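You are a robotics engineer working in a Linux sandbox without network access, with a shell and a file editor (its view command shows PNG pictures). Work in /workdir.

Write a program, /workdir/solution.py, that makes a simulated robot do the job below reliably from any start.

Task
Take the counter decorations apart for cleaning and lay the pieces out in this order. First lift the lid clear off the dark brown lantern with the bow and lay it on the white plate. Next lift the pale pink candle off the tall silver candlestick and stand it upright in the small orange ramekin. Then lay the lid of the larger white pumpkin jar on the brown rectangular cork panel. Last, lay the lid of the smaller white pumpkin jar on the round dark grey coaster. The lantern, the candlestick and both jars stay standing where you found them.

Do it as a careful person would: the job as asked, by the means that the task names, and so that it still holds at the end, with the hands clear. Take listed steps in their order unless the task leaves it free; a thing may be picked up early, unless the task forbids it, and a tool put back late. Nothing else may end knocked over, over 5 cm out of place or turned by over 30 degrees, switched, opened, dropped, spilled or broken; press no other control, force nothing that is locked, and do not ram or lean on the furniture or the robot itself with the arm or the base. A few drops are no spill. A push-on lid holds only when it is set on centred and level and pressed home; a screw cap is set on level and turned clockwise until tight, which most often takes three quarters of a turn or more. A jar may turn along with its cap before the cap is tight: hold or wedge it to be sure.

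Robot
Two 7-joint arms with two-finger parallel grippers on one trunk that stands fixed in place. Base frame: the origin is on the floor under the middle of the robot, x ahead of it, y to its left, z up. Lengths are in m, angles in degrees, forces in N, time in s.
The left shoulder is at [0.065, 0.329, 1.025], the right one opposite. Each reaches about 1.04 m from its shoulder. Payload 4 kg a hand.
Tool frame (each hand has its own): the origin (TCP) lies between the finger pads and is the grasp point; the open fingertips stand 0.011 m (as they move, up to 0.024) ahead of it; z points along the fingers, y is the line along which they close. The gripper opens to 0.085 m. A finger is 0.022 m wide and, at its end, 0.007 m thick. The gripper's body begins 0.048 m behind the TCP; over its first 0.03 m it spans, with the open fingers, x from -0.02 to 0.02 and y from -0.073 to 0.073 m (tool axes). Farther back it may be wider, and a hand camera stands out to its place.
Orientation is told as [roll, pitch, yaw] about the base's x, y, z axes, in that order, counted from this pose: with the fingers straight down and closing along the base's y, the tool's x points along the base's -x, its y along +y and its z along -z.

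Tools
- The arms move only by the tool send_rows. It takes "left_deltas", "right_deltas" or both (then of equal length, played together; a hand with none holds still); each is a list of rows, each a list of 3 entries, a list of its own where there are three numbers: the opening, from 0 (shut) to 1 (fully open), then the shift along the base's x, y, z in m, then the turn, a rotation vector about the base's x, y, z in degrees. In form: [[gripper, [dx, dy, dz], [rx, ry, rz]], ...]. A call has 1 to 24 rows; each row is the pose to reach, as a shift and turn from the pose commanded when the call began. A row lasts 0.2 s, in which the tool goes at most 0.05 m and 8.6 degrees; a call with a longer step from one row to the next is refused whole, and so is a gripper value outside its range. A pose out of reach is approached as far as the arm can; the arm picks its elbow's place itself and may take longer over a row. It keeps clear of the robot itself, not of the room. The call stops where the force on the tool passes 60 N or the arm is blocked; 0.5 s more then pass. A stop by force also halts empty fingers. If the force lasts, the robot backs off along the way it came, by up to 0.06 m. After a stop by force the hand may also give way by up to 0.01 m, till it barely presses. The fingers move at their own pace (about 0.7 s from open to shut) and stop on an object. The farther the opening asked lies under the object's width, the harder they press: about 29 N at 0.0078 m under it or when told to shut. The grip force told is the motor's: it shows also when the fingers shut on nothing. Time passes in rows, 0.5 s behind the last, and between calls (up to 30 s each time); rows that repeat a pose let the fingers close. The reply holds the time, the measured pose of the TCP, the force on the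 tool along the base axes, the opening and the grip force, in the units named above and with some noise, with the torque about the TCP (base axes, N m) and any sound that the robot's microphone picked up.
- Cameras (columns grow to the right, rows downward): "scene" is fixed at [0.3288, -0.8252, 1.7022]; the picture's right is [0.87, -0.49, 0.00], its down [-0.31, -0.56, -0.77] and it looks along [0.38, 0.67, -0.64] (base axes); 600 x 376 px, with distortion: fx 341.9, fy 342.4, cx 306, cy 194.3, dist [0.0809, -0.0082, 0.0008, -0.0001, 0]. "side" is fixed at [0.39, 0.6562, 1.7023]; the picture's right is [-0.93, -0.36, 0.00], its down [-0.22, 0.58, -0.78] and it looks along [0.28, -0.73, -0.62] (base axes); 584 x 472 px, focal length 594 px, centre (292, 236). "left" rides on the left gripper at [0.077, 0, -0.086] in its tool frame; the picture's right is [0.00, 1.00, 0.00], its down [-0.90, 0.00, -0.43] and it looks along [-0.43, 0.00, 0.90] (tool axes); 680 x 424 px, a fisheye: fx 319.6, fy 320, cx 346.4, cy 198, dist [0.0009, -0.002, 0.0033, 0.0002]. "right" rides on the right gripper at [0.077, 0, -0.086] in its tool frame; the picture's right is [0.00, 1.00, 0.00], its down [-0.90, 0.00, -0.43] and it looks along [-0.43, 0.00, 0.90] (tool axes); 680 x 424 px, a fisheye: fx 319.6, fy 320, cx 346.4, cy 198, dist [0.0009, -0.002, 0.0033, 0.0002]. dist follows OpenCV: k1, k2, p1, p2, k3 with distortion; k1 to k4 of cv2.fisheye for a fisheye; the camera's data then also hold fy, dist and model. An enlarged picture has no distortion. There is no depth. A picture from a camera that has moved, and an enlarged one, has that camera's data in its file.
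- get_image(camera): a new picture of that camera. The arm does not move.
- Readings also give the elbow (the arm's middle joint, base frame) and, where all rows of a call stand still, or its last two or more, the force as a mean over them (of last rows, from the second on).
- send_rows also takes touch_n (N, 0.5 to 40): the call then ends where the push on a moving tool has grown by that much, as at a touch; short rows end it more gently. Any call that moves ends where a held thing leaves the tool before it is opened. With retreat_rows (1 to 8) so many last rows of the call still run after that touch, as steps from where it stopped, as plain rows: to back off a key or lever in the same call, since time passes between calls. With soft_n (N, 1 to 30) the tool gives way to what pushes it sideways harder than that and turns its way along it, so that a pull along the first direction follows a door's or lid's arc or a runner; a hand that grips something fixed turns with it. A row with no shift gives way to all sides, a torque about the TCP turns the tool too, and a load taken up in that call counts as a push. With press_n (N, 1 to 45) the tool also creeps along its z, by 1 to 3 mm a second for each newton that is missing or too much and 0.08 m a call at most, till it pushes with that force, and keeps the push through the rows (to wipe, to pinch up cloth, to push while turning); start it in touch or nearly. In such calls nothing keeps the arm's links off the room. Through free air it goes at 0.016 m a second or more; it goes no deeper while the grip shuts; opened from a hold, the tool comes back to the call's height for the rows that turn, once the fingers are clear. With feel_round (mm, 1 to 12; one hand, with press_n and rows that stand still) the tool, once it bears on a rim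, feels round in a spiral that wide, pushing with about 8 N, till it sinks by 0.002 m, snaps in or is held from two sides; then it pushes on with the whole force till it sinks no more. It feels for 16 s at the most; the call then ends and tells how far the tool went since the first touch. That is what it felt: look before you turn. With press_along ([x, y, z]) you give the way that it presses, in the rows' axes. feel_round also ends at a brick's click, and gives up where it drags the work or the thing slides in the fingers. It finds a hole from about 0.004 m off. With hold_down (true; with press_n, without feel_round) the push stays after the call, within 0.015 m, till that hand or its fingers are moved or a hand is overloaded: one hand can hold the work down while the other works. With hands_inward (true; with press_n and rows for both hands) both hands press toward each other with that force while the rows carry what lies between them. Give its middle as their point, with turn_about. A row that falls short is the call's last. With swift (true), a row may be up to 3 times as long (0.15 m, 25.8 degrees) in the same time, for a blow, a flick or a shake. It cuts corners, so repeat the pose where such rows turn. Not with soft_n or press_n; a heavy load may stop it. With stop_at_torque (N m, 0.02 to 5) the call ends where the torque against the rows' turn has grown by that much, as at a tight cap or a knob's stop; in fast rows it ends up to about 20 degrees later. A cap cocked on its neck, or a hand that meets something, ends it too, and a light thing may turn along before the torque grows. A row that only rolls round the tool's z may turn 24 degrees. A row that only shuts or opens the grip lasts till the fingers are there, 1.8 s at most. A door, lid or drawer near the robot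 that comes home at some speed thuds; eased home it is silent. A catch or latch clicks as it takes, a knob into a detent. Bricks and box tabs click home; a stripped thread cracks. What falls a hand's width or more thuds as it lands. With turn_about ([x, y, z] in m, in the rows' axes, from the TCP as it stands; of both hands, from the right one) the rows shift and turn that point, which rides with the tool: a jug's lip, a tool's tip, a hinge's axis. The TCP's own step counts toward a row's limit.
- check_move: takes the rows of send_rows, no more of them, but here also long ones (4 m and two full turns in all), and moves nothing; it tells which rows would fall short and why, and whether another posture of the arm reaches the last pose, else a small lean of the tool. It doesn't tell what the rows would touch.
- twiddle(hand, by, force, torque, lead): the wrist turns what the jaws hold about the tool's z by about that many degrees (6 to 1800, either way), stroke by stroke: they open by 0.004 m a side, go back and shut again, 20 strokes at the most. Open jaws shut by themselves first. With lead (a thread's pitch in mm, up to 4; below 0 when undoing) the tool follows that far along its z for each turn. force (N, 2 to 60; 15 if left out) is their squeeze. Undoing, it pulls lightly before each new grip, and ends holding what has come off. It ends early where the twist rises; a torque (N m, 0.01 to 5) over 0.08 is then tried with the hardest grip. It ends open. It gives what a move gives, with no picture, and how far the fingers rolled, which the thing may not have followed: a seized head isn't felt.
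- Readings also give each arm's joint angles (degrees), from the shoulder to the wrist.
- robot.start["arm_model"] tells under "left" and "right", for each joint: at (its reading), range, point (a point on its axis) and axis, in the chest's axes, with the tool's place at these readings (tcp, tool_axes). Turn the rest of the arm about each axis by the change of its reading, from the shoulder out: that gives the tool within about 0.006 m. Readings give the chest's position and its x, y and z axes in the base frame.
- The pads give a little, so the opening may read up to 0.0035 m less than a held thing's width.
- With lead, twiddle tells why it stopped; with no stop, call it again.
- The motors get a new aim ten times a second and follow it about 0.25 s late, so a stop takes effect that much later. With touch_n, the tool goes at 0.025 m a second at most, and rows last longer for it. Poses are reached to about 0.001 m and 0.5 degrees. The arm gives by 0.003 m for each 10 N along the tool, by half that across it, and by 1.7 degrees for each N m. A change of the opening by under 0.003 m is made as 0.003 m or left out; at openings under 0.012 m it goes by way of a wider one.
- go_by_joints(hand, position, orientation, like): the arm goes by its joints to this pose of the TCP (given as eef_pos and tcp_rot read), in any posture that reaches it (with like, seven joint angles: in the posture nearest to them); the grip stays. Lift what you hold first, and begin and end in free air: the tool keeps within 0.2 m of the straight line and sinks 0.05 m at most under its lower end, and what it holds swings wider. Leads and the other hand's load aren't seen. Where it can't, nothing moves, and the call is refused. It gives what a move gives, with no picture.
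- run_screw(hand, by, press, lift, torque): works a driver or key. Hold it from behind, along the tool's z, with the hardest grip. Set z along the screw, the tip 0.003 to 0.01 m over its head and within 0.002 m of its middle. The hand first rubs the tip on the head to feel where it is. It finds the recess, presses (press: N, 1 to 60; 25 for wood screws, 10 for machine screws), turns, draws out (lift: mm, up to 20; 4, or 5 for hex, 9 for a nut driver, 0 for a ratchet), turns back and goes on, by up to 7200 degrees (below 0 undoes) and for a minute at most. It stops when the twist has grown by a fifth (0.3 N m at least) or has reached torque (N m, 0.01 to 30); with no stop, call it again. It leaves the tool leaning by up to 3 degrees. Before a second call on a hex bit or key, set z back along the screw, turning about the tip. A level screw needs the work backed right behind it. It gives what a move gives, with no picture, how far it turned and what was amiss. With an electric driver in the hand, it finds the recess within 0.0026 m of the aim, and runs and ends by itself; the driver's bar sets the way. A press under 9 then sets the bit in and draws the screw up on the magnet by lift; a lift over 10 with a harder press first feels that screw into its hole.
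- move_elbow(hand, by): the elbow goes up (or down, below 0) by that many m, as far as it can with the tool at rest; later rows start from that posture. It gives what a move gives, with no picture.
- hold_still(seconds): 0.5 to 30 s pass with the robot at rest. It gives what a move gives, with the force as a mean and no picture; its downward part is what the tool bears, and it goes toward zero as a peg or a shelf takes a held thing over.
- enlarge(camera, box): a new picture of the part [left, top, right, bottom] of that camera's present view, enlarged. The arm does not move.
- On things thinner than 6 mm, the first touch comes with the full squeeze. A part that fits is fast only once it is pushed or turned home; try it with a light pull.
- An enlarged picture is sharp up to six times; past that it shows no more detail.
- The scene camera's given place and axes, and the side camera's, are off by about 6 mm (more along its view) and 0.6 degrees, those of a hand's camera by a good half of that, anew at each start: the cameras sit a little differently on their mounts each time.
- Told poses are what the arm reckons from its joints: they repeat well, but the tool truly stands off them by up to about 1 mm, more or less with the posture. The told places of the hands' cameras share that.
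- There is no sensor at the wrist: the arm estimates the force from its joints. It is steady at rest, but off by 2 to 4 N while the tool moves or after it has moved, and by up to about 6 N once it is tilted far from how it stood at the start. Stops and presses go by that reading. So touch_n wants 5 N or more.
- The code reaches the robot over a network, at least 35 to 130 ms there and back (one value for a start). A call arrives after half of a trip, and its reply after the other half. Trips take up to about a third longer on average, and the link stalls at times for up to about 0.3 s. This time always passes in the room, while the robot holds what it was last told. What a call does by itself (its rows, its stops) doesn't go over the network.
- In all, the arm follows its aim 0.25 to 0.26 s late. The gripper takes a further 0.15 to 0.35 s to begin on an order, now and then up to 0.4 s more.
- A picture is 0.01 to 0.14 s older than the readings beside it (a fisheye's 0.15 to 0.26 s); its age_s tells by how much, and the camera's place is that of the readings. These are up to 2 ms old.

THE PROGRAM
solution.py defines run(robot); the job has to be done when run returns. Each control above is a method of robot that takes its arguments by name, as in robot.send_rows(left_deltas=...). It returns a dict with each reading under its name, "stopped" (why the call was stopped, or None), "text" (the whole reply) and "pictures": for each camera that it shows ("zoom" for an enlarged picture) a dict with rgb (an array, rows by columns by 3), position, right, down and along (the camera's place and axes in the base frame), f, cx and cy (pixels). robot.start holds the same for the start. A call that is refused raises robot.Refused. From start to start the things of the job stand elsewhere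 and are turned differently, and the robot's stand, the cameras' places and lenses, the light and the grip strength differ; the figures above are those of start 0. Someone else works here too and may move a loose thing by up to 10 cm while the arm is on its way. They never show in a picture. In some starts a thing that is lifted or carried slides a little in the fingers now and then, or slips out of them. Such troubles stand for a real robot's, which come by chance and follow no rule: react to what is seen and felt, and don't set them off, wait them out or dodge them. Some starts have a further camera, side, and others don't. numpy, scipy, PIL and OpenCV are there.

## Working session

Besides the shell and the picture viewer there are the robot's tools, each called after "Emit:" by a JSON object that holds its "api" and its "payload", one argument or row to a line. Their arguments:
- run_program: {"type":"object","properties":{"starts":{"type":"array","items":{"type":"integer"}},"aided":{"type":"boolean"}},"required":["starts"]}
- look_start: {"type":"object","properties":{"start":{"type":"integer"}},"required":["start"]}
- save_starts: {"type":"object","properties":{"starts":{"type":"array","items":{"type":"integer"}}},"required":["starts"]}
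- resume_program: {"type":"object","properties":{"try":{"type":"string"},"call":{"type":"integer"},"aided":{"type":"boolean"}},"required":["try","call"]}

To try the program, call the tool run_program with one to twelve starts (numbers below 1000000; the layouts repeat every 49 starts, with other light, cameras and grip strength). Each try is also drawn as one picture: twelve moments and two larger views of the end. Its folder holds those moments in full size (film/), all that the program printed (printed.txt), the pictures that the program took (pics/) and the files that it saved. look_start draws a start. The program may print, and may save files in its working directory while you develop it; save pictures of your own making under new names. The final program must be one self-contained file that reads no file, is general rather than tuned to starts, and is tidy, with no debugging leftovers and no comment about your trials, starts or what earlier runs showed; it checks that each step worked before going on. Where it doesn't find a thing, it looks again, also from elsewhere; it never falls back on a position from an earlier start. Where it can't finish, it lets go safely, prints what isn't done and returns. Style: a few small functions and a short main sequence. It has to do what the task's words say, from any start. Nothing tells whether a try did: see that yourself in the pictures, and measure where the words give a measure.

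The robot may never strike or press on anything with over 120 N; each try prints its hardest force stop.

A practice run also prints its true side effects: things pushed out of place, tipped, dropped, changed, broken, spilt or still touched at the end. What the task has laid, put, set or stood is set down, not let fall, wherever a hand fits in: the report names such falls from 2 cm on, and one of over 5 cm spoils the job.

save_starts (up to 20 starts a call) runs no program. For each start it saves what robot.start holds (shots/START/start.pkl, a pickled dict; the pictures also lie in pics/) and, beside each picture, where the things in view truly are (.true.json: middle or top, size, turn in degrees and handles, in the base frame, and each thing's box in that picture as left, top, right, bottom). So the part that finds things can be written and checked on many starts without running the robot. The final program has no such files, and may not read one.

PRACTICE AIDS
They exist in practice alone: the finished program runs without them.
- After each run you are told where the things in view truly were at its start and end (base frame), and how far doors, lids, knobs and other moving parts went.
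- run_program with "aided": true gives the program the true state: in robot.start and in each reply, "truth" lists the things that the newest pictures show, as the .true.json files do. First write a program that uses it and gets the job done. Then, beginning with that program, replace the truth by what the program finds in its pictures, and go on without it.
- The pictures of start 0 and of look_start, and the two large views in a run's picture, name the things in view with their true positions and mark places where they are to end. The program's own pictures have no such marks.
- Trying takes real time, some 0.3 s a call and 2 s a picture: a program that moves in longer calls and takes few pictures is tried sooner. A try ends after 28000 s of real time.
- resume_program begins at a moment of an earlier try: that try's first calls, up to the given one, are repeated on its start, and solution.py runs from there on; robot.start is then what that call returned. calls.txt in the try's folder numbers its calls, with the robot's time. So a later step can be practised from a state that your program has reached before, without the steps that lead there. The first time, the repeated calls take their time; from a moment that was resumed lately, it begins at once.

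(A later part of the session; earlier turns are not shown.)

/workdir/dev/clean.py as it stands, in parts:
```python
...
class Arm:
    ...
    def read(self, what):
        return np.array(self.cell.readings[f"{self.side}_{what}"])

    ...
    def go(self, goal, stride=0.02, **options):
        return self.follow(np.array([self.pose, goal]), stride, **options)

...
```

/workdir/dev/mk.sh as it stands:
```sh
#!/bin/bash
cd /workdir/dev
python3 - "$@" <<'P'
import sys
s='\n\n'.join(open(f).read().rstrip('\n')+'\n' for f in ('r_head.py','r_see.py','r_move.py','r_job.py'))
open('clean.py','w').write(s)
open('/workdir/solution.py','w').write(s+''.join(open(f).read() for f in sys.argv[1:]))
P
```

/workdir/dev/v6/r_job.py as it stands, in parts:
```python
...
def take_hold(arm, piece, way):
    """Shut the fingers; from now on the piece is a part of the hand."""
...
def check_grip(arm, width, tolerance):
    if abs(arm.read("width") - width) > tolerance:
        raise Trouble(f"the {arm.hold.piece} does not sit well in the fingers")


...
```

```bash
cd /workdir/dev && cat r_job.py; echo -----; cat r_aid.py
```

```text
# ---------------------------------------------------------------- knowing where things are

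MIRROR = {"left": np.ones(6), "right": np.array([1, -1, 1, -1, 1, -1])}
REST = np.array([0.3, 0.33, 1.3, 0, 60, 0])
SURVEY = np.array([[0.33, 0.32, 1.45, -10, 54, 0], [0.3, 0.52, 1.3, -12, 62, 0], [0.32, 0.08, 1.28, -6, 64, 0]])
WHOLE_COUNTER, MOVED_BY = (0.35, 0.85), 0.11
# The share of its least fit that a thing needs just where it is expected, and if it may lie anyhow.
EXPECTED, DOUBTED = 0.6, 1.2
LANDMARKS = ("cork panel", "plate", "coaster")
PIECES = ("lantern lid", "candle", "large lid", "small lid")
# The ways a thing can lie, as changes to its upright place.
UPRIGHT = [np.zeros(6)]
PROPPED_ON_STEM = [(0, 0, 0.052, 0, 132, toward) for toward in range(0, 360, 30)]
ON_ITS_BACK = {"lantern lid": [(0, 0, 0.045, 0, 180, 0)], "large lid": PROPPED_ON_STEM, "small lid": PROPPED_ON_STEM}


class Cell:
    """The robot with its newest readings, and where things were last seen."""

    def __init__(self, robot):
        self.robot, self.readings = robot, dict(robot.start)
        self.counter, self.places, self.lost_over = None, {}, {}
        self.arms = {side: Arm(self, side) for side in MIRROR}

    def call(self, control, **arguments):
        try:
            reply = getattr(self.robot, control)(**arguments)
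        except self.robot.Refused as refusal:
            raise Trouble(f"{control} was refused: {refusal}") from None
        self.readings.update(reply)
        return reply

    def other(self, arm):
        return self.arms["left" if arm.side == "right" else "right"]

    def nearer_arm(self, spot):
        return self.arms["left" if spot[1] > 0 else "right"]

    def distance(self, points, arm, skip=()):
        """Distance of points from all that an arm could hit, its fellow included."""
        flat, other = points.reshape(-1, 3), self.other(arm)
        joints = other.chain(np.radians(other.read("joint angles"))[None])[0]
        fellow = cdist(flat, polyline(joints[0, [1, 3, 5, 7]], 5)).min(1) - 0.09
        places = {name: place for name, place in self.places.items() if name not in skip}
        return np.minimum(room_distance(flat, self.counter, places), fellow).reshape(points.shape[:-1])

    def room_for(self, name, places):
        """Those places where a thing could stand; a piece is raised on to the seat that is there."""
        depth = COUNTER_DEPTH / 2 + (places - self.counter)[:, :3] @ ahead(self.counter[3])
        free = (depth > 0) & (depth < COUNTER_DEPTH - 0.09)
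        for other, place in self.places.items():
            shape = THINGS[other]
            over = core_distance(places[:, :3], shape, place) <= max(shape.profile)[0]
            if name in PIECES and shape.seat:
                places[over, 2] = COUNTER + shape.seat
            elif other != name and (name in PIECES or other not in PIECES):
                free &= ~over
        return places[free]

    def guess(self, name, views, around, reach, lies=UPRIGHT):
        """The likeliest place of a thing round a point, and its fit as a share of the least needed."""
        spacing = max(0.016 * min(np.linalg.norm(view.eye - around[:3]) for view in views), 0.004)
        places = self.room_for(name, grid(around, reach, spacing))
        found = [locate(views, THINGS[name], places + lie, spacing) for lie in lies if len(places)]
        place, quality = max(found, key=lambda result: result[1], default=(around, 0))
        return place, quality / THINGS[name].least

    def find(self, name, views, around, reach, needed=1, lies=UPRIGHT):
        """Look for a thing round a point; note its place and say so if the views show it."""
        place, share = self.guess(name, views, around, reach, lies)
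        if share > needed:
            self.places[name] = place
        return share > needed

    def confirm(self, name, view):
        """Say whether a close view shows a thing where it is thought to be, and refine its place."""
        shape, before, spread = THINGS[name], self.places[name], np.array([0.012, 0.012, 0, 12, 0, 0])
        self.places[name] = minimise(lambda at: ((at - before)[:, :2] ** 2).sum(1) / 0.03 ** 2 - view.fit(shape, at),
                                     before - spread, before + spread, count=320)
        return view.fit(shape, self.places[name][None])[0] > EXPECTED * shape.least


def calibrate(cell, cameras):
    """Learn how the cameras sit on their mounts, and where the counter is."""
    views = sum(cameras, [])
    for arm, own in zip(cell.arms.values(), cameras):
        arm.mount[0] = camera_shift(own)
        for view in own:
            view.remount(*arm.mount)
    cell.counter = counter_middle(views)
    seen = [name for name in LANDMARKS if cell.find(name, views, cell.counter, WHOLE_COUNTER)]
    turns = camera_turns(cameras, [(THINGS[name], cell.places[name]) for name in seen])
    for arm, own, turn in zip(cell.arms.values(), cameras, turns):
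        arm.mount[1] = turn
        for view in own:
            view.remount(*arm.mount)
    cell.counter = counter_middle(views)


def survey(cell):
    """Look over the whole counter from six sides and find what stands on it; return the views."""
    cameras = []
    for arm in cell.arms.values():
        arm.set_opening(FULL_OPENING)
        cameras.append([])
        for pose in SURVEY * MIRROR[arm.side]:
            arm.go(pose, 0.045)
            cameras[-1].append(arm.look())
        arm.go(REST * MIRROR[arm.side], 0.045)
    if cell.counter is None:
        calibrate(cell, cameras)
    views = sum(cameras, [])
    for name in THINGS:
        if name not in PIECES and not (name in cell.places and cell.find(name, views, cell.places[name], MOVED_BY)):
            cell.find(name, views, cell.counter, WHOLE_COUNTER)
    return views


def look_at(arm, point, headings, elevation):
    """A picture of a point from nearby, along a clear line of sight of about that elevation."""
    def sight(params):
        rise = np.radians(params[:, 1:2])
        return UP * np.sin(rise) - ahead(params[:, 0]) * np.cos(rise)

    def legs(params):
        eye = point + params[:, 2:] * sight(params)
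        return bringing(CAMERA_IN_HAND, eye, params[:, 0], 104 - params[:, 1])[:, None]

    def price(params):
        gaps = arm.cell.distance(point + np.arange(0.07, 0.45, 0.025)[:, None] * sight(params)[:, None], arm)
        return np.exp(-np.maximum(gaps, 0) / 0.02).sum(1) + 3 * params[:, 2] + ((params[:, 1] - elevation) / 30) ** 2
    arm.travel(legs(arm.choose(legs, [headings, (25, 75), (0.28, 0.5)], price))[0, 0])
    return arm.look()


def rest(arm):
    """Bring a hand back in front of the trunk, clear of the counter."""
    pose = REST * MIRROR[arm.side]
    if arm.cell.counter is not None:
        arm.travel(pose)
    arm.take_posture(pose)


def inspect(cell, name, arm, spot):
    """Look for a thing round a spot from two sides; a lid may also lean, or lie on its back."""
    views = [look_at(arm, spot[:3] + 0.03 * UP, headings, 55) for headings in ((-70, -15), (15, 70))]
    if name not in ON_ITS_BACK:
        return cell.find(name, views, spot, 0.22)
    place = settle(views, THINGS[name], cell.guess(name, views, spot, 0.22)[0])
    top = ROOF if name == "lantern lid" else THINGS[name]
    if all(fit(views, shape, place[None])[0] > DOUBTED * shape.least for shape in (THINGS[name], top)):
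        cell.places[name] = place
        return True
    off_wall = np.r_[cell.counter[0] - 0.1, spot[1:]]
    spot = cell.guess(name, views, off_wall, 0.2, ON_ITS_BACK[name])[0]
    views = [look_at(arm, spot[:3], (-45, 45), elevation) for elevation in (75, 40)]
    return cell.find(name, views, spot, 0.02, DOUBTED, ON_ITS_BACK[name])


def seek(cell, name, overview, *hints):
    """Look for a thing from close by: at likely spots first, then all along the counter."""
    row = cell.counter[:3] + np.outer((0, -0.25, 0.25, -0.5), ahead(cell.counter[3] + 90))
    for spot in *hints, cell.guess(name, overview, cell.counter, WHOLE_COUNTER)[0], *row:
        arm = cell.nearer_arm(spot)
        found = inspect(cell, name, arm, spot)
        rest(arm)
        if found:
            return
    raise Trouble(f"the {name} is not to be seen")


# ---------------------------------------------------------------- the job

# tilts: of the hand in the grip. corner: where the pads' lowest corner grips, beyond the piece's
# axis and above its foot. width, give: of a sound grip, and by how much that may vary.
# lean, play: how far the piece may be set down aslant and off centre, to make room for the hand.
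Step = namedtuple("Step", "piece home target side tilts corner width give lean play")
STEPS = [
    Step("lantern lid", "lantern", "plate", "left", (24, 34), (-0.002, 0.034), 0.043, 0.0015, 1, 0.002),
    Step("candle", "candlestick", "ramekin", "right", (76, 90), (0.0225, 0.051), 0.025, 0.0015, 10, 0.008),
    Step("large lid", "large jar", "cork panel", "right", (78, 84), (0.011, 0.036), 0.022, 0.004, 12, 0.01),
    Step("small lid", "small jar", "coaster", "right", (78, 84), (0.011, 0.036), 0.022, 0.004, 12, 0.002),
]
# A piece in the hand: where it stood, the poses by which it was taken, the first width of the
# grip, and in the tool's axes its foot and the balls that cover its rim.
Hold = namedtuple("Hold", "piece place entry grip lifted width foot balls")
PAD_CORNER = (-0.011, 0, 0.023)
CORNER_PER_DEGREE = (-0.0003, 0.0001)  # how that corner's spot moves back and up as a grip gets steeper
ATTEMPTS = 10


def take_stock(cell, steps):
    """Find all that the steps need; the first step's piece may have been dropped."""
    views = survey(cell)
    cell.places.pop(steps[0].piece, None)
    for step in steps:
        for name in step.home, step.target:
            if name not in cell.places:
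                seek(cell, name, views)
        seat = shifted(cell.places[step.home], THINGS[step.home].seat * UP)
        if not cell.find(step.piece, views, seat, 0.025, EXPECTED) and step.piece not in cell.places:
            seek(cell, step.piece, views, cell.lost_over.pop(step.piece, cell.places[step.target]), seat)


def take_hold(arm, piece, way):
    """Shut the fingers; from now on the piece is a part of the hand."""
    arm.set_opening(0)
    shape, place, out = THINGS[piece], arm.cell.places.pop(piece), ahead(np.arange(0, 360, 22.5))
    rim = max(shape.profile)[0] * out + np.clip(1.5 * shape.core[0] * out, -shape.core[0], shape.core[0])
    foot = place[:3] - arm.read("eef_pos")
    centres = (np.vstack([(0, 0, 0), rim]) + 0.012 * UP) @ place_axes(place) + foot
    balls = np.c_[centres @ arm.frame, np.full(len(centres), 0.004)]
    arm.hold = Hold(piece, place, *way, float(arm.read("width")), foot @ arm.frame, balls)


def check_grip(arm, width, tolerance):
    if abs(arm.read("width") - width) > tolerance:
        raise Trouble(f"the {arm.hold.piece} does not sit well in the fingers")


def lower(arm, down):
    """Go down until the piece rests on something; return by how much that came before the pose."""
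    if not arm.go(shifted(down, -0.012 * UP), 0.0015, touch_n=5):
        raise Trouble(f"the {arm.hold.piece} found nothing to rest on")
    return arm.pose[2] - down[2]


def release(arm, clear):
    """Open the fingers, note where the piece now stands, and go to a pose clear of it."""
    hold, arm.hold = arm.hold, None
    heading = hold.place[3] + arm.pose[3] - hold.grip[3]
    arm.cell.places[hold.piece] = np.r_[arm.pose[:3] + arm.frame @ hold.foot, heading, 0, 0]
    arm.set_opening(min(hold.width + 0.018, FULL_OPENING))
    arm.go(clear, 0.015)


def pick(cell, step, arm):
    """Grip a piece and lift it clear; a lid that is down on the counter may be gripped more steeply."""
    usual, flattest = step.tilts
    steepest = min(usual, 30) if step.piece in ON_ITS_BACK and cell.places[step.piece][2] < COUNTER + 0.1 else usual

    def legs(params):
        place = cell.places[step.piece]
        beyond, above = np.hsplit(step.corner + np.maximum(usual - params[:, 1:], 0) * CORNER_PER_DEGREE, 2)
        corner = place[:3] + beyond * ahead(params[:, 0]) + above * place_axes(place)[2]
        grip = bringing(PAD_CORNER, corner, *params.T)
        entry = shifted(grip, 0.07 * UP) if flattest < 45 else shifted(backed(grip, 0.09), 0.02 * UP)
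        off_bow = 0.02 * ahead(cell.counter[3]) * (step.home == "lantern")
        return np.stack([entry, grip, shifted(grip, 0.05 * UP + off_bow)], 1)
    arm.set_opening(min(step.width + 0.035, 0.06))
    params = arm.choose(legs, [(-70, 70), (steepest, flattest)], lambda params: (params[:, 0] / 60) ** 2, [step.piece])
    arm.travel(legs(params)[0, 0])
    arm.lift_elbow()
    if not cell.confirm(step.piece, arm.look()):
        raise Trouble(f"the {step.piece} is not where it was")
    entry, grip, lifted = way = legs(params)[0]
    arm.follow(np.array([arm.pose, entry, grip]), 0.012)
    take_hold(arm, step.piece, way)
    check_grip(arm, step.width, 1.3 * step.give)
    arm.go(lifted, 0.005)
    check_grip(arm, arm.hold.width, step.give)


def watch(cell, name, watcher):
    """Find a target at or near its place with the idle hand's camera; say whether it has stayed there."""
    for headings in (-100, 100), (-45, 0), (0, 45):
        view = look_at(watcher, cell.places[name][:3] + 0.03 * UP, headings, 30)
        place, share = cell.guess(name, [view], cell.places[name], MOVED_BY)
        stayed = apart(place, cell.places[name]) < 0.012
        if share > (EXPECTED if stayed else 1):
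            cell.places[name] = place
            return stayed
    raise Trouble(f"the {name} is not where it should be")


def put(cell, step, arm):
    """Carry the piece to its target and set it down; break off and say so if the target has moved."""
    target, hold, watcher = THINGS[step.target], arm.hold, cell.other(arm)

    def legs(params):
        heading, lean, dx, dy = params.T
        spot = cell.places[step.target][:3] + np.c_[dx, dy, np.full_like(dx, target.seat)]
        down = bringing(hold.foot, spot, heading, hold.grip[4] + lean)
        return np.stack([shifted(down, max(0.036, extent(target)[1] + 0.02) * UP), down], 1)
    most = np.array([90, step.lean, step.play, step.play])
    params = arm.choose(legs, np.c_[-most, most], lambda params: ((params / most) ** 2).sum(1), [step.target])
    arm.travel(legs(params)[0, 0])
    arm.lift_elbow()
    if not watch(cell, step.target, watcher):
        rest(watcher)
        return False
    hover, down = legs(params)[0]
    arm.go(hover)
    check_grip(arm, hold.width, 0.008)
    if lower(arm, down) > 0.03:
        raise Trouble(f"the {step.piece} met something above the {step.target}")
    check_grip(arm, hold.width, 0.008)
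    release(arm, shifted(hover, 0.015 * UP))
    return True


def pinch_rim(cell, step, arm):
    """Grip and lift a lid that lies on its back; it swings into line with the pads.

    A square lid is taken by any corner. A round one rests on its stem and is taken on its
    raised side, or up to swing degrees round from there. The spot lies at radius and level.
    """
    place, shape = cell.places[step.piece], THINGS[step.piece]
    if any(shape.core):
        radius, level, lean, swing, sides = 0.074, 0.002, 180, 5, 2 * place[5] - place[3] + np.arange(45, 360, 90)
    else:
        radius, level, lean, swing, sides = extent(shape)[0], 0.012, place[4], 75, place[5:]

    def legs(params):
        hand, toward, (tilt, steeper, aside) = np.sign(params[:, 0]), sides[params[:, 1].astype(int)], params[:, 2:].T
        heading = (toward - 90 * hand + 180) % 360 - 180
        middle = place[:3] + level * place_axes(place)[2]
        rim = bringing((0, 0, radius - 0.01), middle, heading, tilt, hand * (90 - lean))
        grip = bringing((0, 0, 0.015), rim[:, :3], heading + aside, tilt, hand * (90 - lean + steeper))
        return np.stack([backed(grip, 0.04), grip, shifted(grip, 0.04 * UP)], 1)
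    arm.set_opening(0.04)
    ranges = [(-1, 1.01), (0, len(sides) - 0.01), (-swing, swing), (-5, min(lean - 100, 35)), (-15, 15)]
    params = arm.choose(legs, ranges, lambda params: ((params[:, 3:] / 10) ** 2).sum(1), [step.piece, step.target])
    entry, grip, lifted = way = legs(params)[0]
    arm.travel(entry)
    arm.go(grip, 0.008)
    toward = grip[3] + 90 * np.sign(params[0, 0])
    in_line = np.r_[backed(grip, -radius - 0.005)[:3], toward + 45, lean - params[0, 3], toward]
    cell.places[step.piece] = shifted(in_line, -0.01 * place_axes(in_line)[2])
    take_hold(arm, step.piece, way)
    arm.go(lifted, 0.005)
    check_grip(arm, 0.018, 0.01)


def lay_over(cell, step, arm):
    """Turn a pinched lid the right way up, stand its far rim on the target and let it slide off the finger."""
    side = -np.sign(arm.hold.grip[5])

    def legs(params):
        turn, lean, dx, dy = params.T
        height = THINGS[step.target].seat + extent(THINGS[step.piece])[0] * np.sin(np.radians(lean))
        spot = cell.places[step.target][:3] + np.c_[dx, dy, height]
        down = bringing(arm.hold.foot, spot, turn - 90 * side, 0, side * (90 - lean))
        return np.stack([shifted(down, 0.04 * UP), down, backed(down, 0.055)], 1)
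    ranges = [(-60, 60), (20, 32), (-0.01, 0.03), (-0.03, 0.03)]
    hover, down, clear = legs(arm.choose(legs, ranges, lambda params: params[:, 1] / 3, [step.target]))[0]
    arm.travel(hover)
    lower(arm, down)
    release(arm, clear - (0, 0, 0, 0, 0, 25 * side))


def withdraw(cell):
    """Put back what a hand still holds, and bring both hands to rest."""
    for arm in sorted(cell.arms.values(), key=lambda arm: (bool(arm.hold), arm.pose[0])):
        hold = arm.hold
        if hold:
            cell.call("hold_still", seconds=1)
            if arm.read("width") > 0.008:
                if apart(arm.pose, hold.grip) > 0.005:
                    arm.travel(hold.lifted)
                lower(arm, hold.grip)
                release(arm, hold.entry)
            else:
                cell.places[hold.piece], arm.hold = hold.place, None
                cell.lost_over[hold.piece] = np.r_[arm.pose[:2], COUNTER]
        rest(arm)


def carry_out(cell, step):
    """Move one piece, and once the hands are clear of it, see that it lies on its target."""
    arm = cell.arms[step.side]
    pick(cell, step, arm)
    if not any(put(cell, step, arm) for _ in range(3)):
        raise Trouble(f"the {step.target} does not stay in its place")
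    withdraw(cell)
    target = cell.places[step.target]
    view = look_at(cell.nearer_arm(target), target[:3] + 0.03 * UP, (-70, 70), 50)
    if not cell.confirm(step.piece, view) or apart(cell.places[step.piece], target) > 0.025:
        raise Trouble(f"the {step.piece} is not seen on the {step.target}")


def work(cell, steps):
    """Look afresh; then turn an overturned lid back over, or else do the steps that are left."""
    withdraw(cell)
    take_stock(cell, steps)
    if cell.places[steps[0].piece][4] > 90:
        pinch_rim(cell, steps[0], cell.arms[steps[0].side])
        lay_over(cell, steps[0], cell.arms[steps[0].side])
        return
    while steps:
        carry_out(cell, steps[0])
        steps.pop(0)
        withdraw(cell)


def attempt(action, *arguments):
    try:
        action(*arguments)
    except Trouble as trouble:
        print(f"Trouble: {trouble}.")


def run(robot):
    cell, steps = Cell(robot), list(STEPS)
    for _ in range(ATTEMPTS):
        if steps:
            attempt(work, cell, steps)
    attempt(withdraw, cell)
    for step in steps:
        print(f"Not done: the {step.piece} has not been laid out on the {step.target}.")
-----


# ---- development aids
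import pickle, time
np.set_printoptions(precision=4, suppress=True, linewidth=200)
NAMES = {'lantern lid': 'lantern lid', 'side plate': 'plate', 'mauve cone candle': 'candle', 'orange ramekin': 'ramekin', 'large pumpkin jar lid': 'large lid',
         'small pumpkin jar lid': 'small lid', 'blistered cork panel': 'cork panel', 'slate coaster': 'coaster', 'silver candlestick': 'candlestick',
         'brown candle lantern': 'lantern', 'large pumpkin jar': 'large jar', 'small pumpkin jar': 'small jar'}
LOG = open('log.txt', 'w', buffering=1)
_print = print
def log(*a): _print('%3d %4.0f' % (STATE['n'], time.process_time()), *a, file=LOG)
def print(*a): _print(*a); log('PRINT', *a)
TRUE, STATE = {}, {'n': 0, 'shots': 0}
def note_truth(reply):
    for t in reply.get('truth', []):
        n = NAMES.get(t['name'])
        if n:
            TRUE[n] = np.r_[t['centre'][:2], t['foot_top_z'][0], t['yaw'] + (90 if 'lantern' in n else 0), t['tilt'], t['centre'][2]]
            if n == 'lantern': TRUE[n][:2] += 0.008 * ahead(TRUE[n][3])[:2]
def wrap(owner, name):
    def deco(f):
        old = getattr(owner, name) if owner else globals()[name]
        new = lambda *a, **k: f(old, *a, **k)
        setattr(owner, name, new) if owner else globals().__setitem__(name, new)
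    return deco
@wrap(Cell, 'call')
def _(old, cell, control, **arguments):
    if not TRUE: note_truth(cell.robot.start)
    reply = old(cell, control, **arguments)
    STATE['n'] += 1
    was = dict(TRUE); note_truth(reply)
    for a in cell.arms.values():
        if a.hold and a.hold.piece in TRUE:
            n = a.hold.piece; held = STATE.get('held')
            rel = (np.r_[TRUE[n][:2], TRUE[n][5]] - a.read('eef_pos')) @ a.frame
            if held is None or np.abs(rel - held).max() > 0.0025:
                log('  HOLD', n, rel, 'tilt', TRUE[n][4], 'w', a.read('width'), a.hold.width, 'tcp', a.pose); STATE['held'] = rel
            was.pop(n, None)
    for n in was:
        if np.abs(was[n][:3] - TRUE[n][:3]).max() > 0.0025:
            log('  MOVED', control, n, was[n], '->', TRUE[n], 'L', cell.arms['left'].pose, 'R', cell.arms['right'].pose)
    extra = [l for l in reply['text'].split('\n') if any(k in l for k in ('sound', 'heard', 'left the', 'thud', 'slip'))]
    if extra: log('  SOUND', extra)
    if control == 'move_elbow': log('ELBOW', arguments['hand'], reply[arguments['hand'] + '_elbow'], reply[arguments['hand'] + '_joint angles'])
    if reply.get('stopped'): log('  stopped', str(reply['stopped'])[:80])
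    return reply
@wrap(Arm, 'look')
def _(old, arm):
    view = old(arm); STATE['shots'] += 1; view.n = STATE['shots']
    if hasattr(view, 'picture'):
        pic = dict(view.picture); pic['png'] = cv2.imencode('.png', pic.pop('rgb'))[1]
        pickle.dump(dict(cam=arm.side, n=STATE['n'], pic=pic, true=dict(TRUE), mount=arm.mount.copy(), places=dict(arm.cell.places), counter=arm.cell.counter,
                         read={k: v for k, v in arm.cell.readings.items() if k.startswith(('left_', 'right_'))}), open('shot_%02d.pkl' % view.n, 'wb'))
    return view
@wrap(None, 'locate')
def _(old, *a):
    STATE['loc'] = old(*a); return STATE['loc']
def err(name, p): return ((p[:3] - TRUE[name][:3]) * 1e3).round(1) if name in TRUE else p.round(3)
@wrap(Cell, 'find')
def _(old, cell, name, views, around, reach, *more):
    STATE['loc'] = (np.zeros(5), 0); ok = old(cell, name, views, around, reach, *more); p, q = STATE['loc']
    if len(more) > 1: log('  lie', p)
    log('find', name, [v.n for v in views], 'reach', reach, 'ok' if ok else 'NO', 'q %.2f' % q, 'err', err(name, p)); return ok
@wrap(Cell, 'guess')
def _(old, cell, name, views, around, reach, *more):
    p, share = old(cell, name, views, around, reach, *more); STATE['loc'] = (np.r_[p, 0, 0, 0][:6], share * THINGS[name].least)
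    if len(views) == 1: log('watch', name, [v.n for v in views], 'share %.2f' % share, 'err', err(name, p))
    return p, share
@wrap(Cell, 'confirm')
def _(old, cell, name, view):
    ok = old(cell, name, view); p = cell.places[name]
    log('confirm', name, view.n, 'ok' if ok else 'NO', 'q %.2f' % view.fit(THINGS[name], p[None])[0], 'err', err(name, p)); return ok
@wrap(Arm, 'choose')
def _(old, arm, legs, ranges, price, skip=()):
    best = old(arm, legs, ranges, price, skip)
    log('choose', arm.side, skip, best[0].round(3), 'gap %.3f' % arm.risk(polyline(legs(best)), skip)[1][0]); return best
@wrap(Arm, 'follow')
def _(old, arm, path, stride, **options):
    if stride == 0.03: log('travel', arm.side, path[-1].round(3), 'minx %.2f maxz %.2f' % (path[:, 0].min(), path[:, 2].max()) if arm.hold else '', 'gap %.3f' % arm.risk(path[None])[1][0])
    if stride == 0.03 and arm.hold:
        feet = path[:, :3] + tool_axes(path) @ arm.hold.foot
        log('   carry', ' '.join('%.0f/%.0f' % (apart(f, feet[-1]) * 100, (f[2] - COUNTER) * 100) for f in feet[::2]))
    r = old(arm, path, stride, **options)
    if options: log('touch', r, 'dz %.1f' % ((arm.pose[2] - path[-1][2] - 0.012) * 1e3), 'w', arm.read('width'))
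    return r
```

```bash
cd /workdir/dev && python3 - <<'P'
s=open('r_job.py').read()
s=s.replace("""    take_hold(arm, step.piece, way)
    arm.go(lifted, 0.005)
    check_grip(arm, 0.018, 0.01)
""","""    take_hold(arm, step.piece, way)
    check_grip(arm, 0.021, 0.005)
    arm.go(lifted, 0.005)
    check_grip(arm, 0.018, 0.01)
""")
open('r_job.py','w').write(s)
P
ls /workdir; ls /workdir/runs 2>/dev/null | tail -130 | tr '\n' ' '; cat lg.sh; cat w0.py; cat w43.py; cat mkres.py; cat x_last.py
```

```text
dev
pics
runs
shots
solution.py
start0
009_start56 009_start57 009_start58 009_start59 009_start60 009_start61 009_start62 010_start53 011_start21 011_start51 011_start53 011_start55 011_start59 012_start55 013_start59 014_start53 014_start55 014_start59 014_start62 015_start53 016_start53 016_start55 016_start59 016_start62 017_start0 017_start21 017_start5 017_start50 017_start53 017_start56 017_start58 017_start61 017_start63 017_start65 017_start67 017_start70 018_start0 019_start0 020_start0 021_start0 022_start21 022_start5 022_start50 022_start53 022_start56 022_start58 022_start61 022_start63 023_start0 024_start1 024_start4 024_start53 024_start55 024_start59 024_start62 024_start7 024_start8 025_start1 025_start53 025_start62 026_start2 027_start10 027_start11 027_start12 027_start13 027_start14 027_start3 027_start6 027_start9 028_start15 029_start16 029_start17 029_start18 029_start19 029_start20 029_start22 029_start23 029_start24 029_start25 029_start26 029_start27 029_start28 030_start22 031_start22 032_start25 033_start20 034_start29 034_start30 035_start27 036_start27 037_start27 038_start30 039_start27 040_start30 041_start53 042_start53 043_start31 043_start32 043_start33 043_start34 043_start35 043_start78 044_start78 045_start78 046_start35 046_start54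 046_start64 046_start66 046_start68 046_start78 047_start35 048_start35 048_start64 048_start66 048_start69 048_start71 048_start72 049_start69 050_start49 050_start73 050_start74 050_start75 050_start76 050_start77 050_start79 050_start80 050_start81 050_start82 050_start83 050_start84 #!/bin/bash
# condensed log: drop survey finds
grep -v -E 'find .*\[[0-9]+, [0-9]+, [0-9]+, [0-9]+, [0-9]+, [0-9]+\]' /workdir/runs/$1/log.txt | sed -E 's/ +/ /g' | cut -c1-${2:-200}
import sys,time; sys.path.insert(0,'/workdir/dev')
from data import *; from mont import mont
np.set_printoptions(precision=3,suppress=True,linewidth=180)
exec(open('/workdir/dev/clean.py').read())
class robot: start=pickle.load(open('/workdir/shots/0/start.pkl','rb'))
def shot(run,n):
    d=pickle.load(open('/workdir/runs/%s/shot_%02d.pkl'%(run,n),'rb')); d['pic']['rgb']=cv2.imdecode(d['pic'].pop('png'),1)
    for k in ('position','right','down','along','dist'): d['pic'][k]=np.array(d['pic'][k],float)
    return d
def mkview(s,mount=None):
    c=s['cam']; return View(s['pic'],np.array(s['read'][c+'_eef_pos']),Rotation.from_euler('xyz',s['read'][c+'_tcp_rot'],degrees=True).as_matrix()@FINGERS_DOWN,s['mount'] if mount is None else mount)
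def state(run,ns):
    S=[shot(run,n) for n in ns]; cell=Cell(robot); five=lambda p:np.r_[p,0,0][:6]; cell.counter=five(S[-1]['counter']); cell.places={k:five(p) for k,p in S[-1]['places'].items()}
    return cell,[mkview(s) for s in S],S[-1]['true'],S

def draw(v,shape,p,im=None,col=(0,255,0),z=3,half=60):
    c=v.project((p[:3]+.03*place_axes(p)[2])[None,None])[0,0]; x,y=int(c[0]),int(c[1])
    x=min(max(x,0),679); y=min(max(y,0),423)
    im=cv2.copyMakeBorder(v.picture['rgb'][:,:,::-1],half,half,half,half,0)[y:y+2*half,x:x+2*half]; im=cv2.resize(im,None,fx=z,fy=z,interpolation=cv2.INTER_CUBIC)
    P,_,sh=(box_outline if any(shape.core) else round_outline)(shape,p[None],v.eye)
    for u in v.project(P)[sh]: cv2.circle(im,tuple(int(k) for k in (u-(x,y)+half+.5)*z),1,col,-1)
    return im
from w0 import *
run='050_start82'
cell,V,T,S=state(run,list(range(18,28))); print(T['candle'])
c=np.r_[0.716,0.468,0.928]
lies=[(0,0,0.019,0,96.6,t) for t in range(0,360,20)]
best=None
for t in range(0,360,5):
    p=np.r_[c,0,96.6,t]; p[:3]-=0.05*place_axes(p)[2]; f=fit(V,THINGS['candle'],p[None])[0]
    if best is None or f>best[0]: best=(f,p)
p=best[1]; print(best,[round(v.fit(THINGS['candle'],p[None])[0],2) for v in V])
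ims=[draw(v,THINGS['candle'],p,half=48,z=3) for v in V]
cv2.imwrite('o.png',np.vstack([np.hstack(ims[:5]),np.hstack(ims[5:])]))
for name,vs in (('close',V[6:8]),('survey',V[:6])):
    t=time.time(); print(name,cell.guess('candle',vs,np.r_[0.62,0.37,.915],0.2,lies),time.time()-t)
"""mkres.py RUN SHOT body.py: dev build that resumes with the knowledge saved beside a shot."""
import sys,pickle,base64,subprocess,numpy as np
run,n,body=sys.argv[1],int(sys.argv[2]),sys.argv[3:]
subprocess.run(['./mk.sh','r_aid.py'],check=True)
S=[pickle.load(open('/workdir/runs/%s/shot_%02d.pkl'%(run,k),'rb')) for k in range(1,n+1)]
st=pickle.load(open('/workdir/shots/0/start.pkl','rb'))
L=lambda a:np.asarray(a).tolist()
known=dict(mounts={s['cam']:L(s['mount']) for s in S},counter=L(S[-1]['counter']),places={k:L(v) for k,v in S[-1]['places'].items()},
  start={'arm_model':{s:{k:L(v) for k,v in m.items()} for s,m in st['arm_model'].items() if isinstance(m,dict)},'chest axes':L(st['chest axes']),'chest position':L(st['chest position'])})
open('/workdir/solution.py','a').write('\nKNOWN = %r\n'%known+'''
def resumed(robot):
    for k, v in KNOWN['start'].items(): robot.start.setdefault(k, v)
    cell = Cell(robot); cell.counter = np.array(KNOWN['counter']); cell.places = {k: np.array(v) for k, v in KNOWN['places'].items()}
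    for s, m in KNOWN['mounts'].items(): cell.arms[s].mount = np.array(m)
    cell.call('hold_still', seconds=0.5)
    return cell
'''+''.join(open(f).read() for f in body))

def run(robot):
    cell, steps = resumed(robot), list(STEPS[3:])
    cell.places = {k: np.r_[v, 0, 0][:6] for k, v in cell.places.items()}; cell.counter = np.r_[cell.counter, 0, 0][:6]
    cell.lost_over['small lid'] = np.r_[0.67, -0.34, COUNTER]
    for _ in range(3):
        if steps: attempt(work, cell, steps)
    attempt(withdraw, cell); log('END', steps)
```

```bash
cd /workdir/runs && for d in $(ls | awk -F_ '$1>=9'); do if [ -f $d/printed.txt ]; then t=$(grep -i trouble $d/printed.txt | sed -E 's/Trouble: the //; s/ does not sit well in the fingers/!/; s/\.$//' | cut -c1-40 | tr '\n' ';'); [ -n "$t" ] && echo "$d: $t"; fi; done | cut -c1-200 | tail -70
```

```text
017_start0:     raise Trouble(f"the {self.side} arm ;<run_path>.left arm fell short: None;
017_start21:     raise Trouble(f"the {self.side} arm ;<run_path>.left arm fell short: None;
017_start5:     raise Trouble(f"the {self.side} arm ;<run_path>.left arm fell short: None;
017_start50:     raise Trouble(f"the {self.side} arm ;<run_path>.left arm fell short: None;
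017_start53:     raise Trouble(f"the {self.side} arm ;<run_path>.left arm fell short: None;
017_start56:     raise Trouble(f"the {self.side} arm ;<run_path>.left arm fell short: None;
017_start58:     raise Trouble(f"the {self.side} arm ;<run_path>.left arm fell short: None;
017_start61:     raise Trouble(f"the {self.side} arm ;<run_path>.left arm fell short: None;
017_start63:     raise Trouble(f"the {self.side} arm ;<run_path>.left arm fell short: None;
017_start65:     raise Trouble(f"the {self.side} arm ;<run_path>.left arm fell short: None;
017_start67:     raise Trouble(f"the {self.side} arm ;<run_path>.left arm fell short: None;
017_start70:     raise Trouble(f"the {self.side} arm ;<run_path>.left arm fell short: None;
018_start0:     raise Trouble(f"the {self.side} arm ;<run_path>.left arm fell short: None;
023_start0: right arm fell short: stopped in row 8 (;
024_start1: candle!;right arm fell short: out of reach;right arm fell short: stopped in row 2 (;right arm fell short: out of reach;right arm fell short: out of reach;right arm fell short: out of reach
024_start53: left arm fell short: stopped in row 7 (l;lantern lid is not to be seen;lantern lid is not to be seen;lantern lid is not to be seen;lantern lid is not to be seen;lantern lid is not to be s
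024_start55: left arm fell short: stopped in row 9 (l;
024_start62: right arm fell short: stopped in row 5 (;small lid is not to be seen;small lid is not to be seen;small lid is not to be seen;small lid is not to be seen;small lid is not to be seen;
025_start1: left arm fell short: stopped in row 7 (l;right arm fell short: stopped in row 10 ;
025_start53: right arm fell short: stopped in row 10 ;right arm fell short: stopped in row 4 (;Trouble: there is no room for the right ;small lid is not to be seen;small lid is not to be seen;Trouble:
029_start16: candle is not seen on the ramekin;
029_start17: candle is not seen on the ramekin;candle is not seen on the ramekin;candle is not where it was;candle is not seen on the ramekin;right arm fell short: out of reach;candle is not seen on t
029_start18: candle is not seen on the ramekin;candle is not seen on the ramekin;Trouble: there is no room for the right ;
029_start22: right arm fell short: stopped in row 10 ;right arm fell short: stopped in row 5 (;right arm fell short: stopped in row 10 ;
029_start24: candle is not seen on the ramekin;candle!;candle!;candle is not seen on the ramekin;candle is not seen on the ramekin;candle is not seen on the ramekin;
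029_start26: candle is not seen on the ramekin;candle is not seen on the ramekin;candle is not seen on the ramekin;
029_start27: right arm fell short: stopped in row 4 (;small lid is not to be seen;small lid is not to be seen;small lid is not to be seen;small lid is not to be seen;small lid is not to be seen;
029_start28: candle is not seen on the ramekin;
034_start29: Trouble: there is no room for the left h;Trouble: there is no room for the left h;Trouble: there is no room for the left h;
034_start30: right arm fell short: stopped in row 6 (;small lid is not to be seen;small lid is not to be seen;small lid is not to be seen;small lid is not to be seen;Trouble: there is no room for the 
035_start27: small lid!;small lid is not to be seen;small lid is not to be seen;
036_start27: Trouble: there is no room for the right ;Trouble: there is no room for the right ;Trouble: there is no room for the right ;
038_start30: Trouble: there is no room for the right ;Trouble: there is no room for the right ;Trouble: there is no room for the right ;
041_start53: Trouble: there is no room for the right ;Trouble: there is no room for the right ;
043_start35: left arm fell short: stopped in row 8 (l;left arm fell short: stopped in row 4 (l;candle!;right arm fell short: stopped in row 9 (;Trouble: there is no room for the left h;
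043_start78: left arm fell short: stopped in row 5 (l;lantern lid!;left arm fell short: stopped in row 3 (l;lantern lid!;lantern lid!;left arm fell short: stopped in row 3 (l;
044_start78: Trouble: there is no room for the left h;Trouble: there is no room for the left h;Trouble: there is no room for the left h;
046_start35: right arm fell short: stopped in row 7 (;right arm fell short: stopped in row 6 (;right arm fell short: out of reach;right arm fell short: out of reach;
046_start64: Trouble: there is no room for the left h;
046_start66: candle is not where it should be;right arm fell short: out of reach;
046_start68: right arm fell short: stopped in row 4 (;
046_start78: Trouble: there is no room for the left h;Trouble: there is no room for the left h;
048_start64: right arm fell short: stopped in row 10 ;
048_start69: lantern lid!;right arm fell short: stopped in row 9 (;Trouble: there is no room for the right ;Trouble: there is no room for the right ;Trouble: there is no room for the right ;Trouble: t
048_start71: candle!;
050_start77: left arm fell short: stopped in row 7 (l;right arm fell short: stopped in row 8 (;right arm fell short: stopped in row 6 (;right arm fell short: stopped in row 9 (;
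050_start82: candle!;right arm fell short: stopped in row 8 (;candle is not to be seen;Trouble: there is no room for the left h;Trouble: there is no room for the left h;Trouble: there is no room for t
050_start84: candle!;
```

```bash
cd /workdir/dev && ./lg.sh 050_start82 170 | sed -n 1,90p
```

```text
 25 40 choose left ['lantern lid'] [-0.389 24. ] gap 0.027
 25 41 travel left [ 0.615 0.2 1.261 -0.389 24. 0. ] gap 0.047
 28 41 confirm lantern lid 7 ok q 0.59 err [-0.3 -0.3 0. ]
 31 41 HOLD lantern lid [-0.0143 -0.0003 0.0367] tilt 1.0 w 0.0422 0.0422 tcp [ 0.6395 0.1995 1.2394 -0.2804 23.5003 0.2751]
 31 42 choose left ['plate'] [0. 0. 0. 0.] gap 0.019
 31 43 travel left [ 0.596 -0.02 1.029 0. 24. 0. ] minx 0.60 maxz 1.24 gap 0.019
 31 43 carry 22/26 17/26 13/25 9/23 7/21 5/17 3/14 2/10 0/5
 32 43 HOLD lantern lid [-0.0149 -0.0003 0.044 ] tilt 2.0 w 0.0381 0.0422 tcp [ 0.5954 -0.02 1.0292 0.0348 24.4005 -0.3643]
 32 44 choose right () [71.228 25. 0.321] gap 0.027
 32 45 travel right [ 0.526 -0.23 0.989 71.228 79. 0. ] gap 0.027
 35 45 watch plate [8] share 1.23 err [-0.4 -0.8 0. ]
 38 45 stopped stopped in row 7 (left hand): the force on the tool changed by as much as was as
 38 45 touch True dz 9.0 w 0.0381
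 40 47 travel right [ 0.3 -0.33 1.3 0. 60. 0. ] gap 0.027
 42 49 travel left [ 0.3 0.33 1.3 0. 60. 0. ] gap 0.041
 44 49 choose right () [-4.507 57.248 0.28 ] gap 0.101
 44 49 travel right [ 0.458 -0.01 1.065 -4.507 46.752 0. ] gap 0.101
 47 50 confirm lantern lid 9 ok q 0.46 err [-2.9 -2.4 8. ]
 47 50 travel left [ 0.3 0.33 1.3 0. 60. 0. ] gap 0.170
 49 50 travel right [ 0.3 -0.33 1.3 0. 60. 0. ] gap 0.101
 52 51 choose right ['candle'] [40.423 76.562] gap 0.045
 52 51 travel right [ 0.555 0.315 1.323 40.423 76.562 0. ] gap 0.056
 55 51 confirm candle 10 ok q 0.43 err [-2.1 -3.4 0. ]
 58 52 HOLD candle [-0.0417 -0.0006 0.0123] tilt 2.0 w 0.0198 0.025 tcp [ 0.6198 0.3689 1.3324 40.1696 76.5024 0.2568]
 58 52 PRINT Trouble: the candle does not sit well in the fingers.
 58 52 travel left [ 0.3 0.33 1.3 0. 60. 0. ] gap 0.075
 62 52 stopped stopped in row 19 (right hand): the force on the tool changed by as much as was 
 62 52 touch True dz 26.9 w 0.0198
 64 52 travel right [ 0.3 -0.33 1.3 0. 60. 0. ] gap 0.052
 89 68 choose right ['candle'] [40.118 77.239] gap 0.045
 89 69 travel right [ 0.557 0.315 1.322 40.118 77.239 0. ] gap 0.057
 92 69 confirm candle 17 ok q 0.45 err [-2.1 -3.6 0. ]
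 95 69 HOLD candle [-0.3476 -0.0156 0.2209] tilt 95.0 w 0.0 0.0243 tcp [ 0.6207 0.3674 1.3161 40.1 77.1 0. ]
 95 69 SOUND ['heard: thud', 'stopped in row 8 (right hand): the held thing left the tool; the commanded pose is now the measured one']
 95 69 stopped stopped in row 8 (right hand): the held thing left the tool; the commanded pose 
 95 69 PRINT Trouble: the right arm fell short: stopped in row 8 (right hand): the held thing left the tool; the commanded pose is now the measured one.
 95 69 travel left [ 0.3 0.33 1.3 0. 60. 0. ] gap 0.060
 98 72 travel right [ 0.3 -0.33 1.3 0. 60. 0. ] gap -0.011
123 86 choose left () [-18.482 49.401 0.3 ] gap 0.033
123 87 travel left [ 0.46 0.421 1.06 -18.482 54.599 0. ] gap 0.033
126 87 choose left () [15.911 51.339 0.28 ] gap 0.035
126 88 travel left [ 0.473 0.325 1.05 15.911 52.661 0. ] gap 0.033
129 89 find candle [24, 25] reach 0.22 NO q 0.15 err [ 71.1 -273.4 16. ]
129 90 travel left [ 0.3 0.33 1.3 0. 60. 0. ] gap 0.035
131 90 choose left () [-15. 55.129 0.28 ] gap 0.243
131 90 travel left [ 0.476 0.407 1.36 -15. 48.871 0. ] gap 0.173
134 91 choose left () [15.066 55.088 0.28 ] gap 0.214
134 91 travel left [ 0.476 0.332 1.36 15.066 48.912 0. ] gap 0.215
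137 91 find candle [26, 27] reach 0.22 NO q 0.36 err [-177.8 -259.5 16. ]
137 91 travel left [ 0.3 0.33 1.3 0. 60. 0. ] gap 0.169
139 92 choose right () [-15. 63.261 0.374] gap 0.030
139 92 travel right [ 0.756 -0.421 1.163 -15. 40.739 0. ] gap 0.030
142 92 choose right () [15. 52.544 0.438] gap 0.030
142 92 travel right [ 0.682 -0.529 1.179 15. 51.456 0. ] gap 0.030
145 93 find candle [28, 29] reach 0.22 NO q 0.31 err [ 216.8 -743.6 16. ]
145 93 travel right [ 0.3 -0.33 1.3 0. 60. 0. ] gap 0.025
147 93 choose right () [-15. 65.184 0.28 ] gap 0.030
147 94 travel right [ 0.662 0.032 1.084 -15. 38.816 0. ] gap 0.030
150 94 choose right () [15. 54.602 0.28 ] gap 0.059
150 94 travel right [ 0.64 -0.038 1.059 15. 49.398 0. ] gap 0.030
153 95 find candle [30, 31] reach 0.22 NO q 0.16 err [ 111.8 -361.4 16. ]
153 95 travel right [ 0.3 -0.33 1.3 0. 60. 0. ] gap 0.059
155 95 choose right () [-17.608 52.093 0.28 ] gap 0.096
155 95 travel right [ 0.637 -0.204 1.052 -17.608 51.907 0. ] gap 0.096
158 96 choose right () [15. 50.288 0.28 ] gap 0.086
158 97 travel right [ 0.632 -0.29 1.047 15. 53.712 0. ] gap 0.081
161 97 find candle [32, 33] reach 0.22 NO q 0.30 err [-120.3 -756.6 16. ]
161 99 travel right [ 0.3 -0.33 1.3 0. 60. 0. ] gap 0.086
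163 99 choose left () [-67.002 56.056 0.374] gap 0.026
163 101 travel left [ 0.705 0.431 1.14 -67.002 47.944 0. ] gap 0.026
166 101 choose left () [15. 73.259 0.373] gap 0.035
166 102 travel left [ 0.656 0.216 1.189 15. 30.741 0. ] gap 0.025
169 103 find candle [34, 35] reach 0.22 NO q 0.26 err [ 49.5 -11.3 16. ]
169 104 travel left [ 0.3 0.33 1.3 0. 60. 0. ] gap 0.035
171 104 choose right () [-39.833 52.693 0.28 ] gap 0.038
171 104 travel right [ 0.666 -0.403 1.054 -39.833 51.307 0. ] gap 0.038
174 105 choose right () [31.1 75. 0.341] gap 0.037
174 106 travel right [ 0.684 -0.559 1.162 31.1 29. 0. ] gap 0.037
177 106 find candle [36, 37] reach 0.22 NO q 0.17 err [ 207.2 -932.7 16. ]
177 108 travel right [ 0.3 -0.33 1.3 0. 60. 0. ] gap 0.037
179 108 PRINT Trouble: the candle is not to be seen.
179 108 travel right [ 0.3 -0.33 1.3 0. 60. 0. ] gap 0.172
181 108 travel left [ 0.3 0.33 1.3 0. 60. 0. ] gap 0.173
205 122 choose left () [-64.949 52.759 0.308] gap 0.031
205 124 travel left [ 0.803 0.225 1.077 -64.949 51.241 0. ] gap 0.029
208 125 PRINT Trouble: there is no room for the left hand.
208 125 travel right [ 0.3 -0.33 1.3 0. 60. 0. ] gap 0.173
210 127 travel left [ 0.3 0.33 1.3 0. 60. 0. ] gap 0.032
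234 142 choose left () [-64.711 52.923 0.311] gap 0.031
234 144 travel left [ 0.802 0.226 1.079 -64.711 51.077 0. ] gap 0.032
```

```bash
cd /workdir/dev && ./mk.sh && python3 -c "
import ast;ast.parse(open('/workdir/solution.py').read())" && wc -l ../solution.py && mkdir -p v7 && cp r_*.py clean.py v7/
```

```text
934 ../solution.py
```

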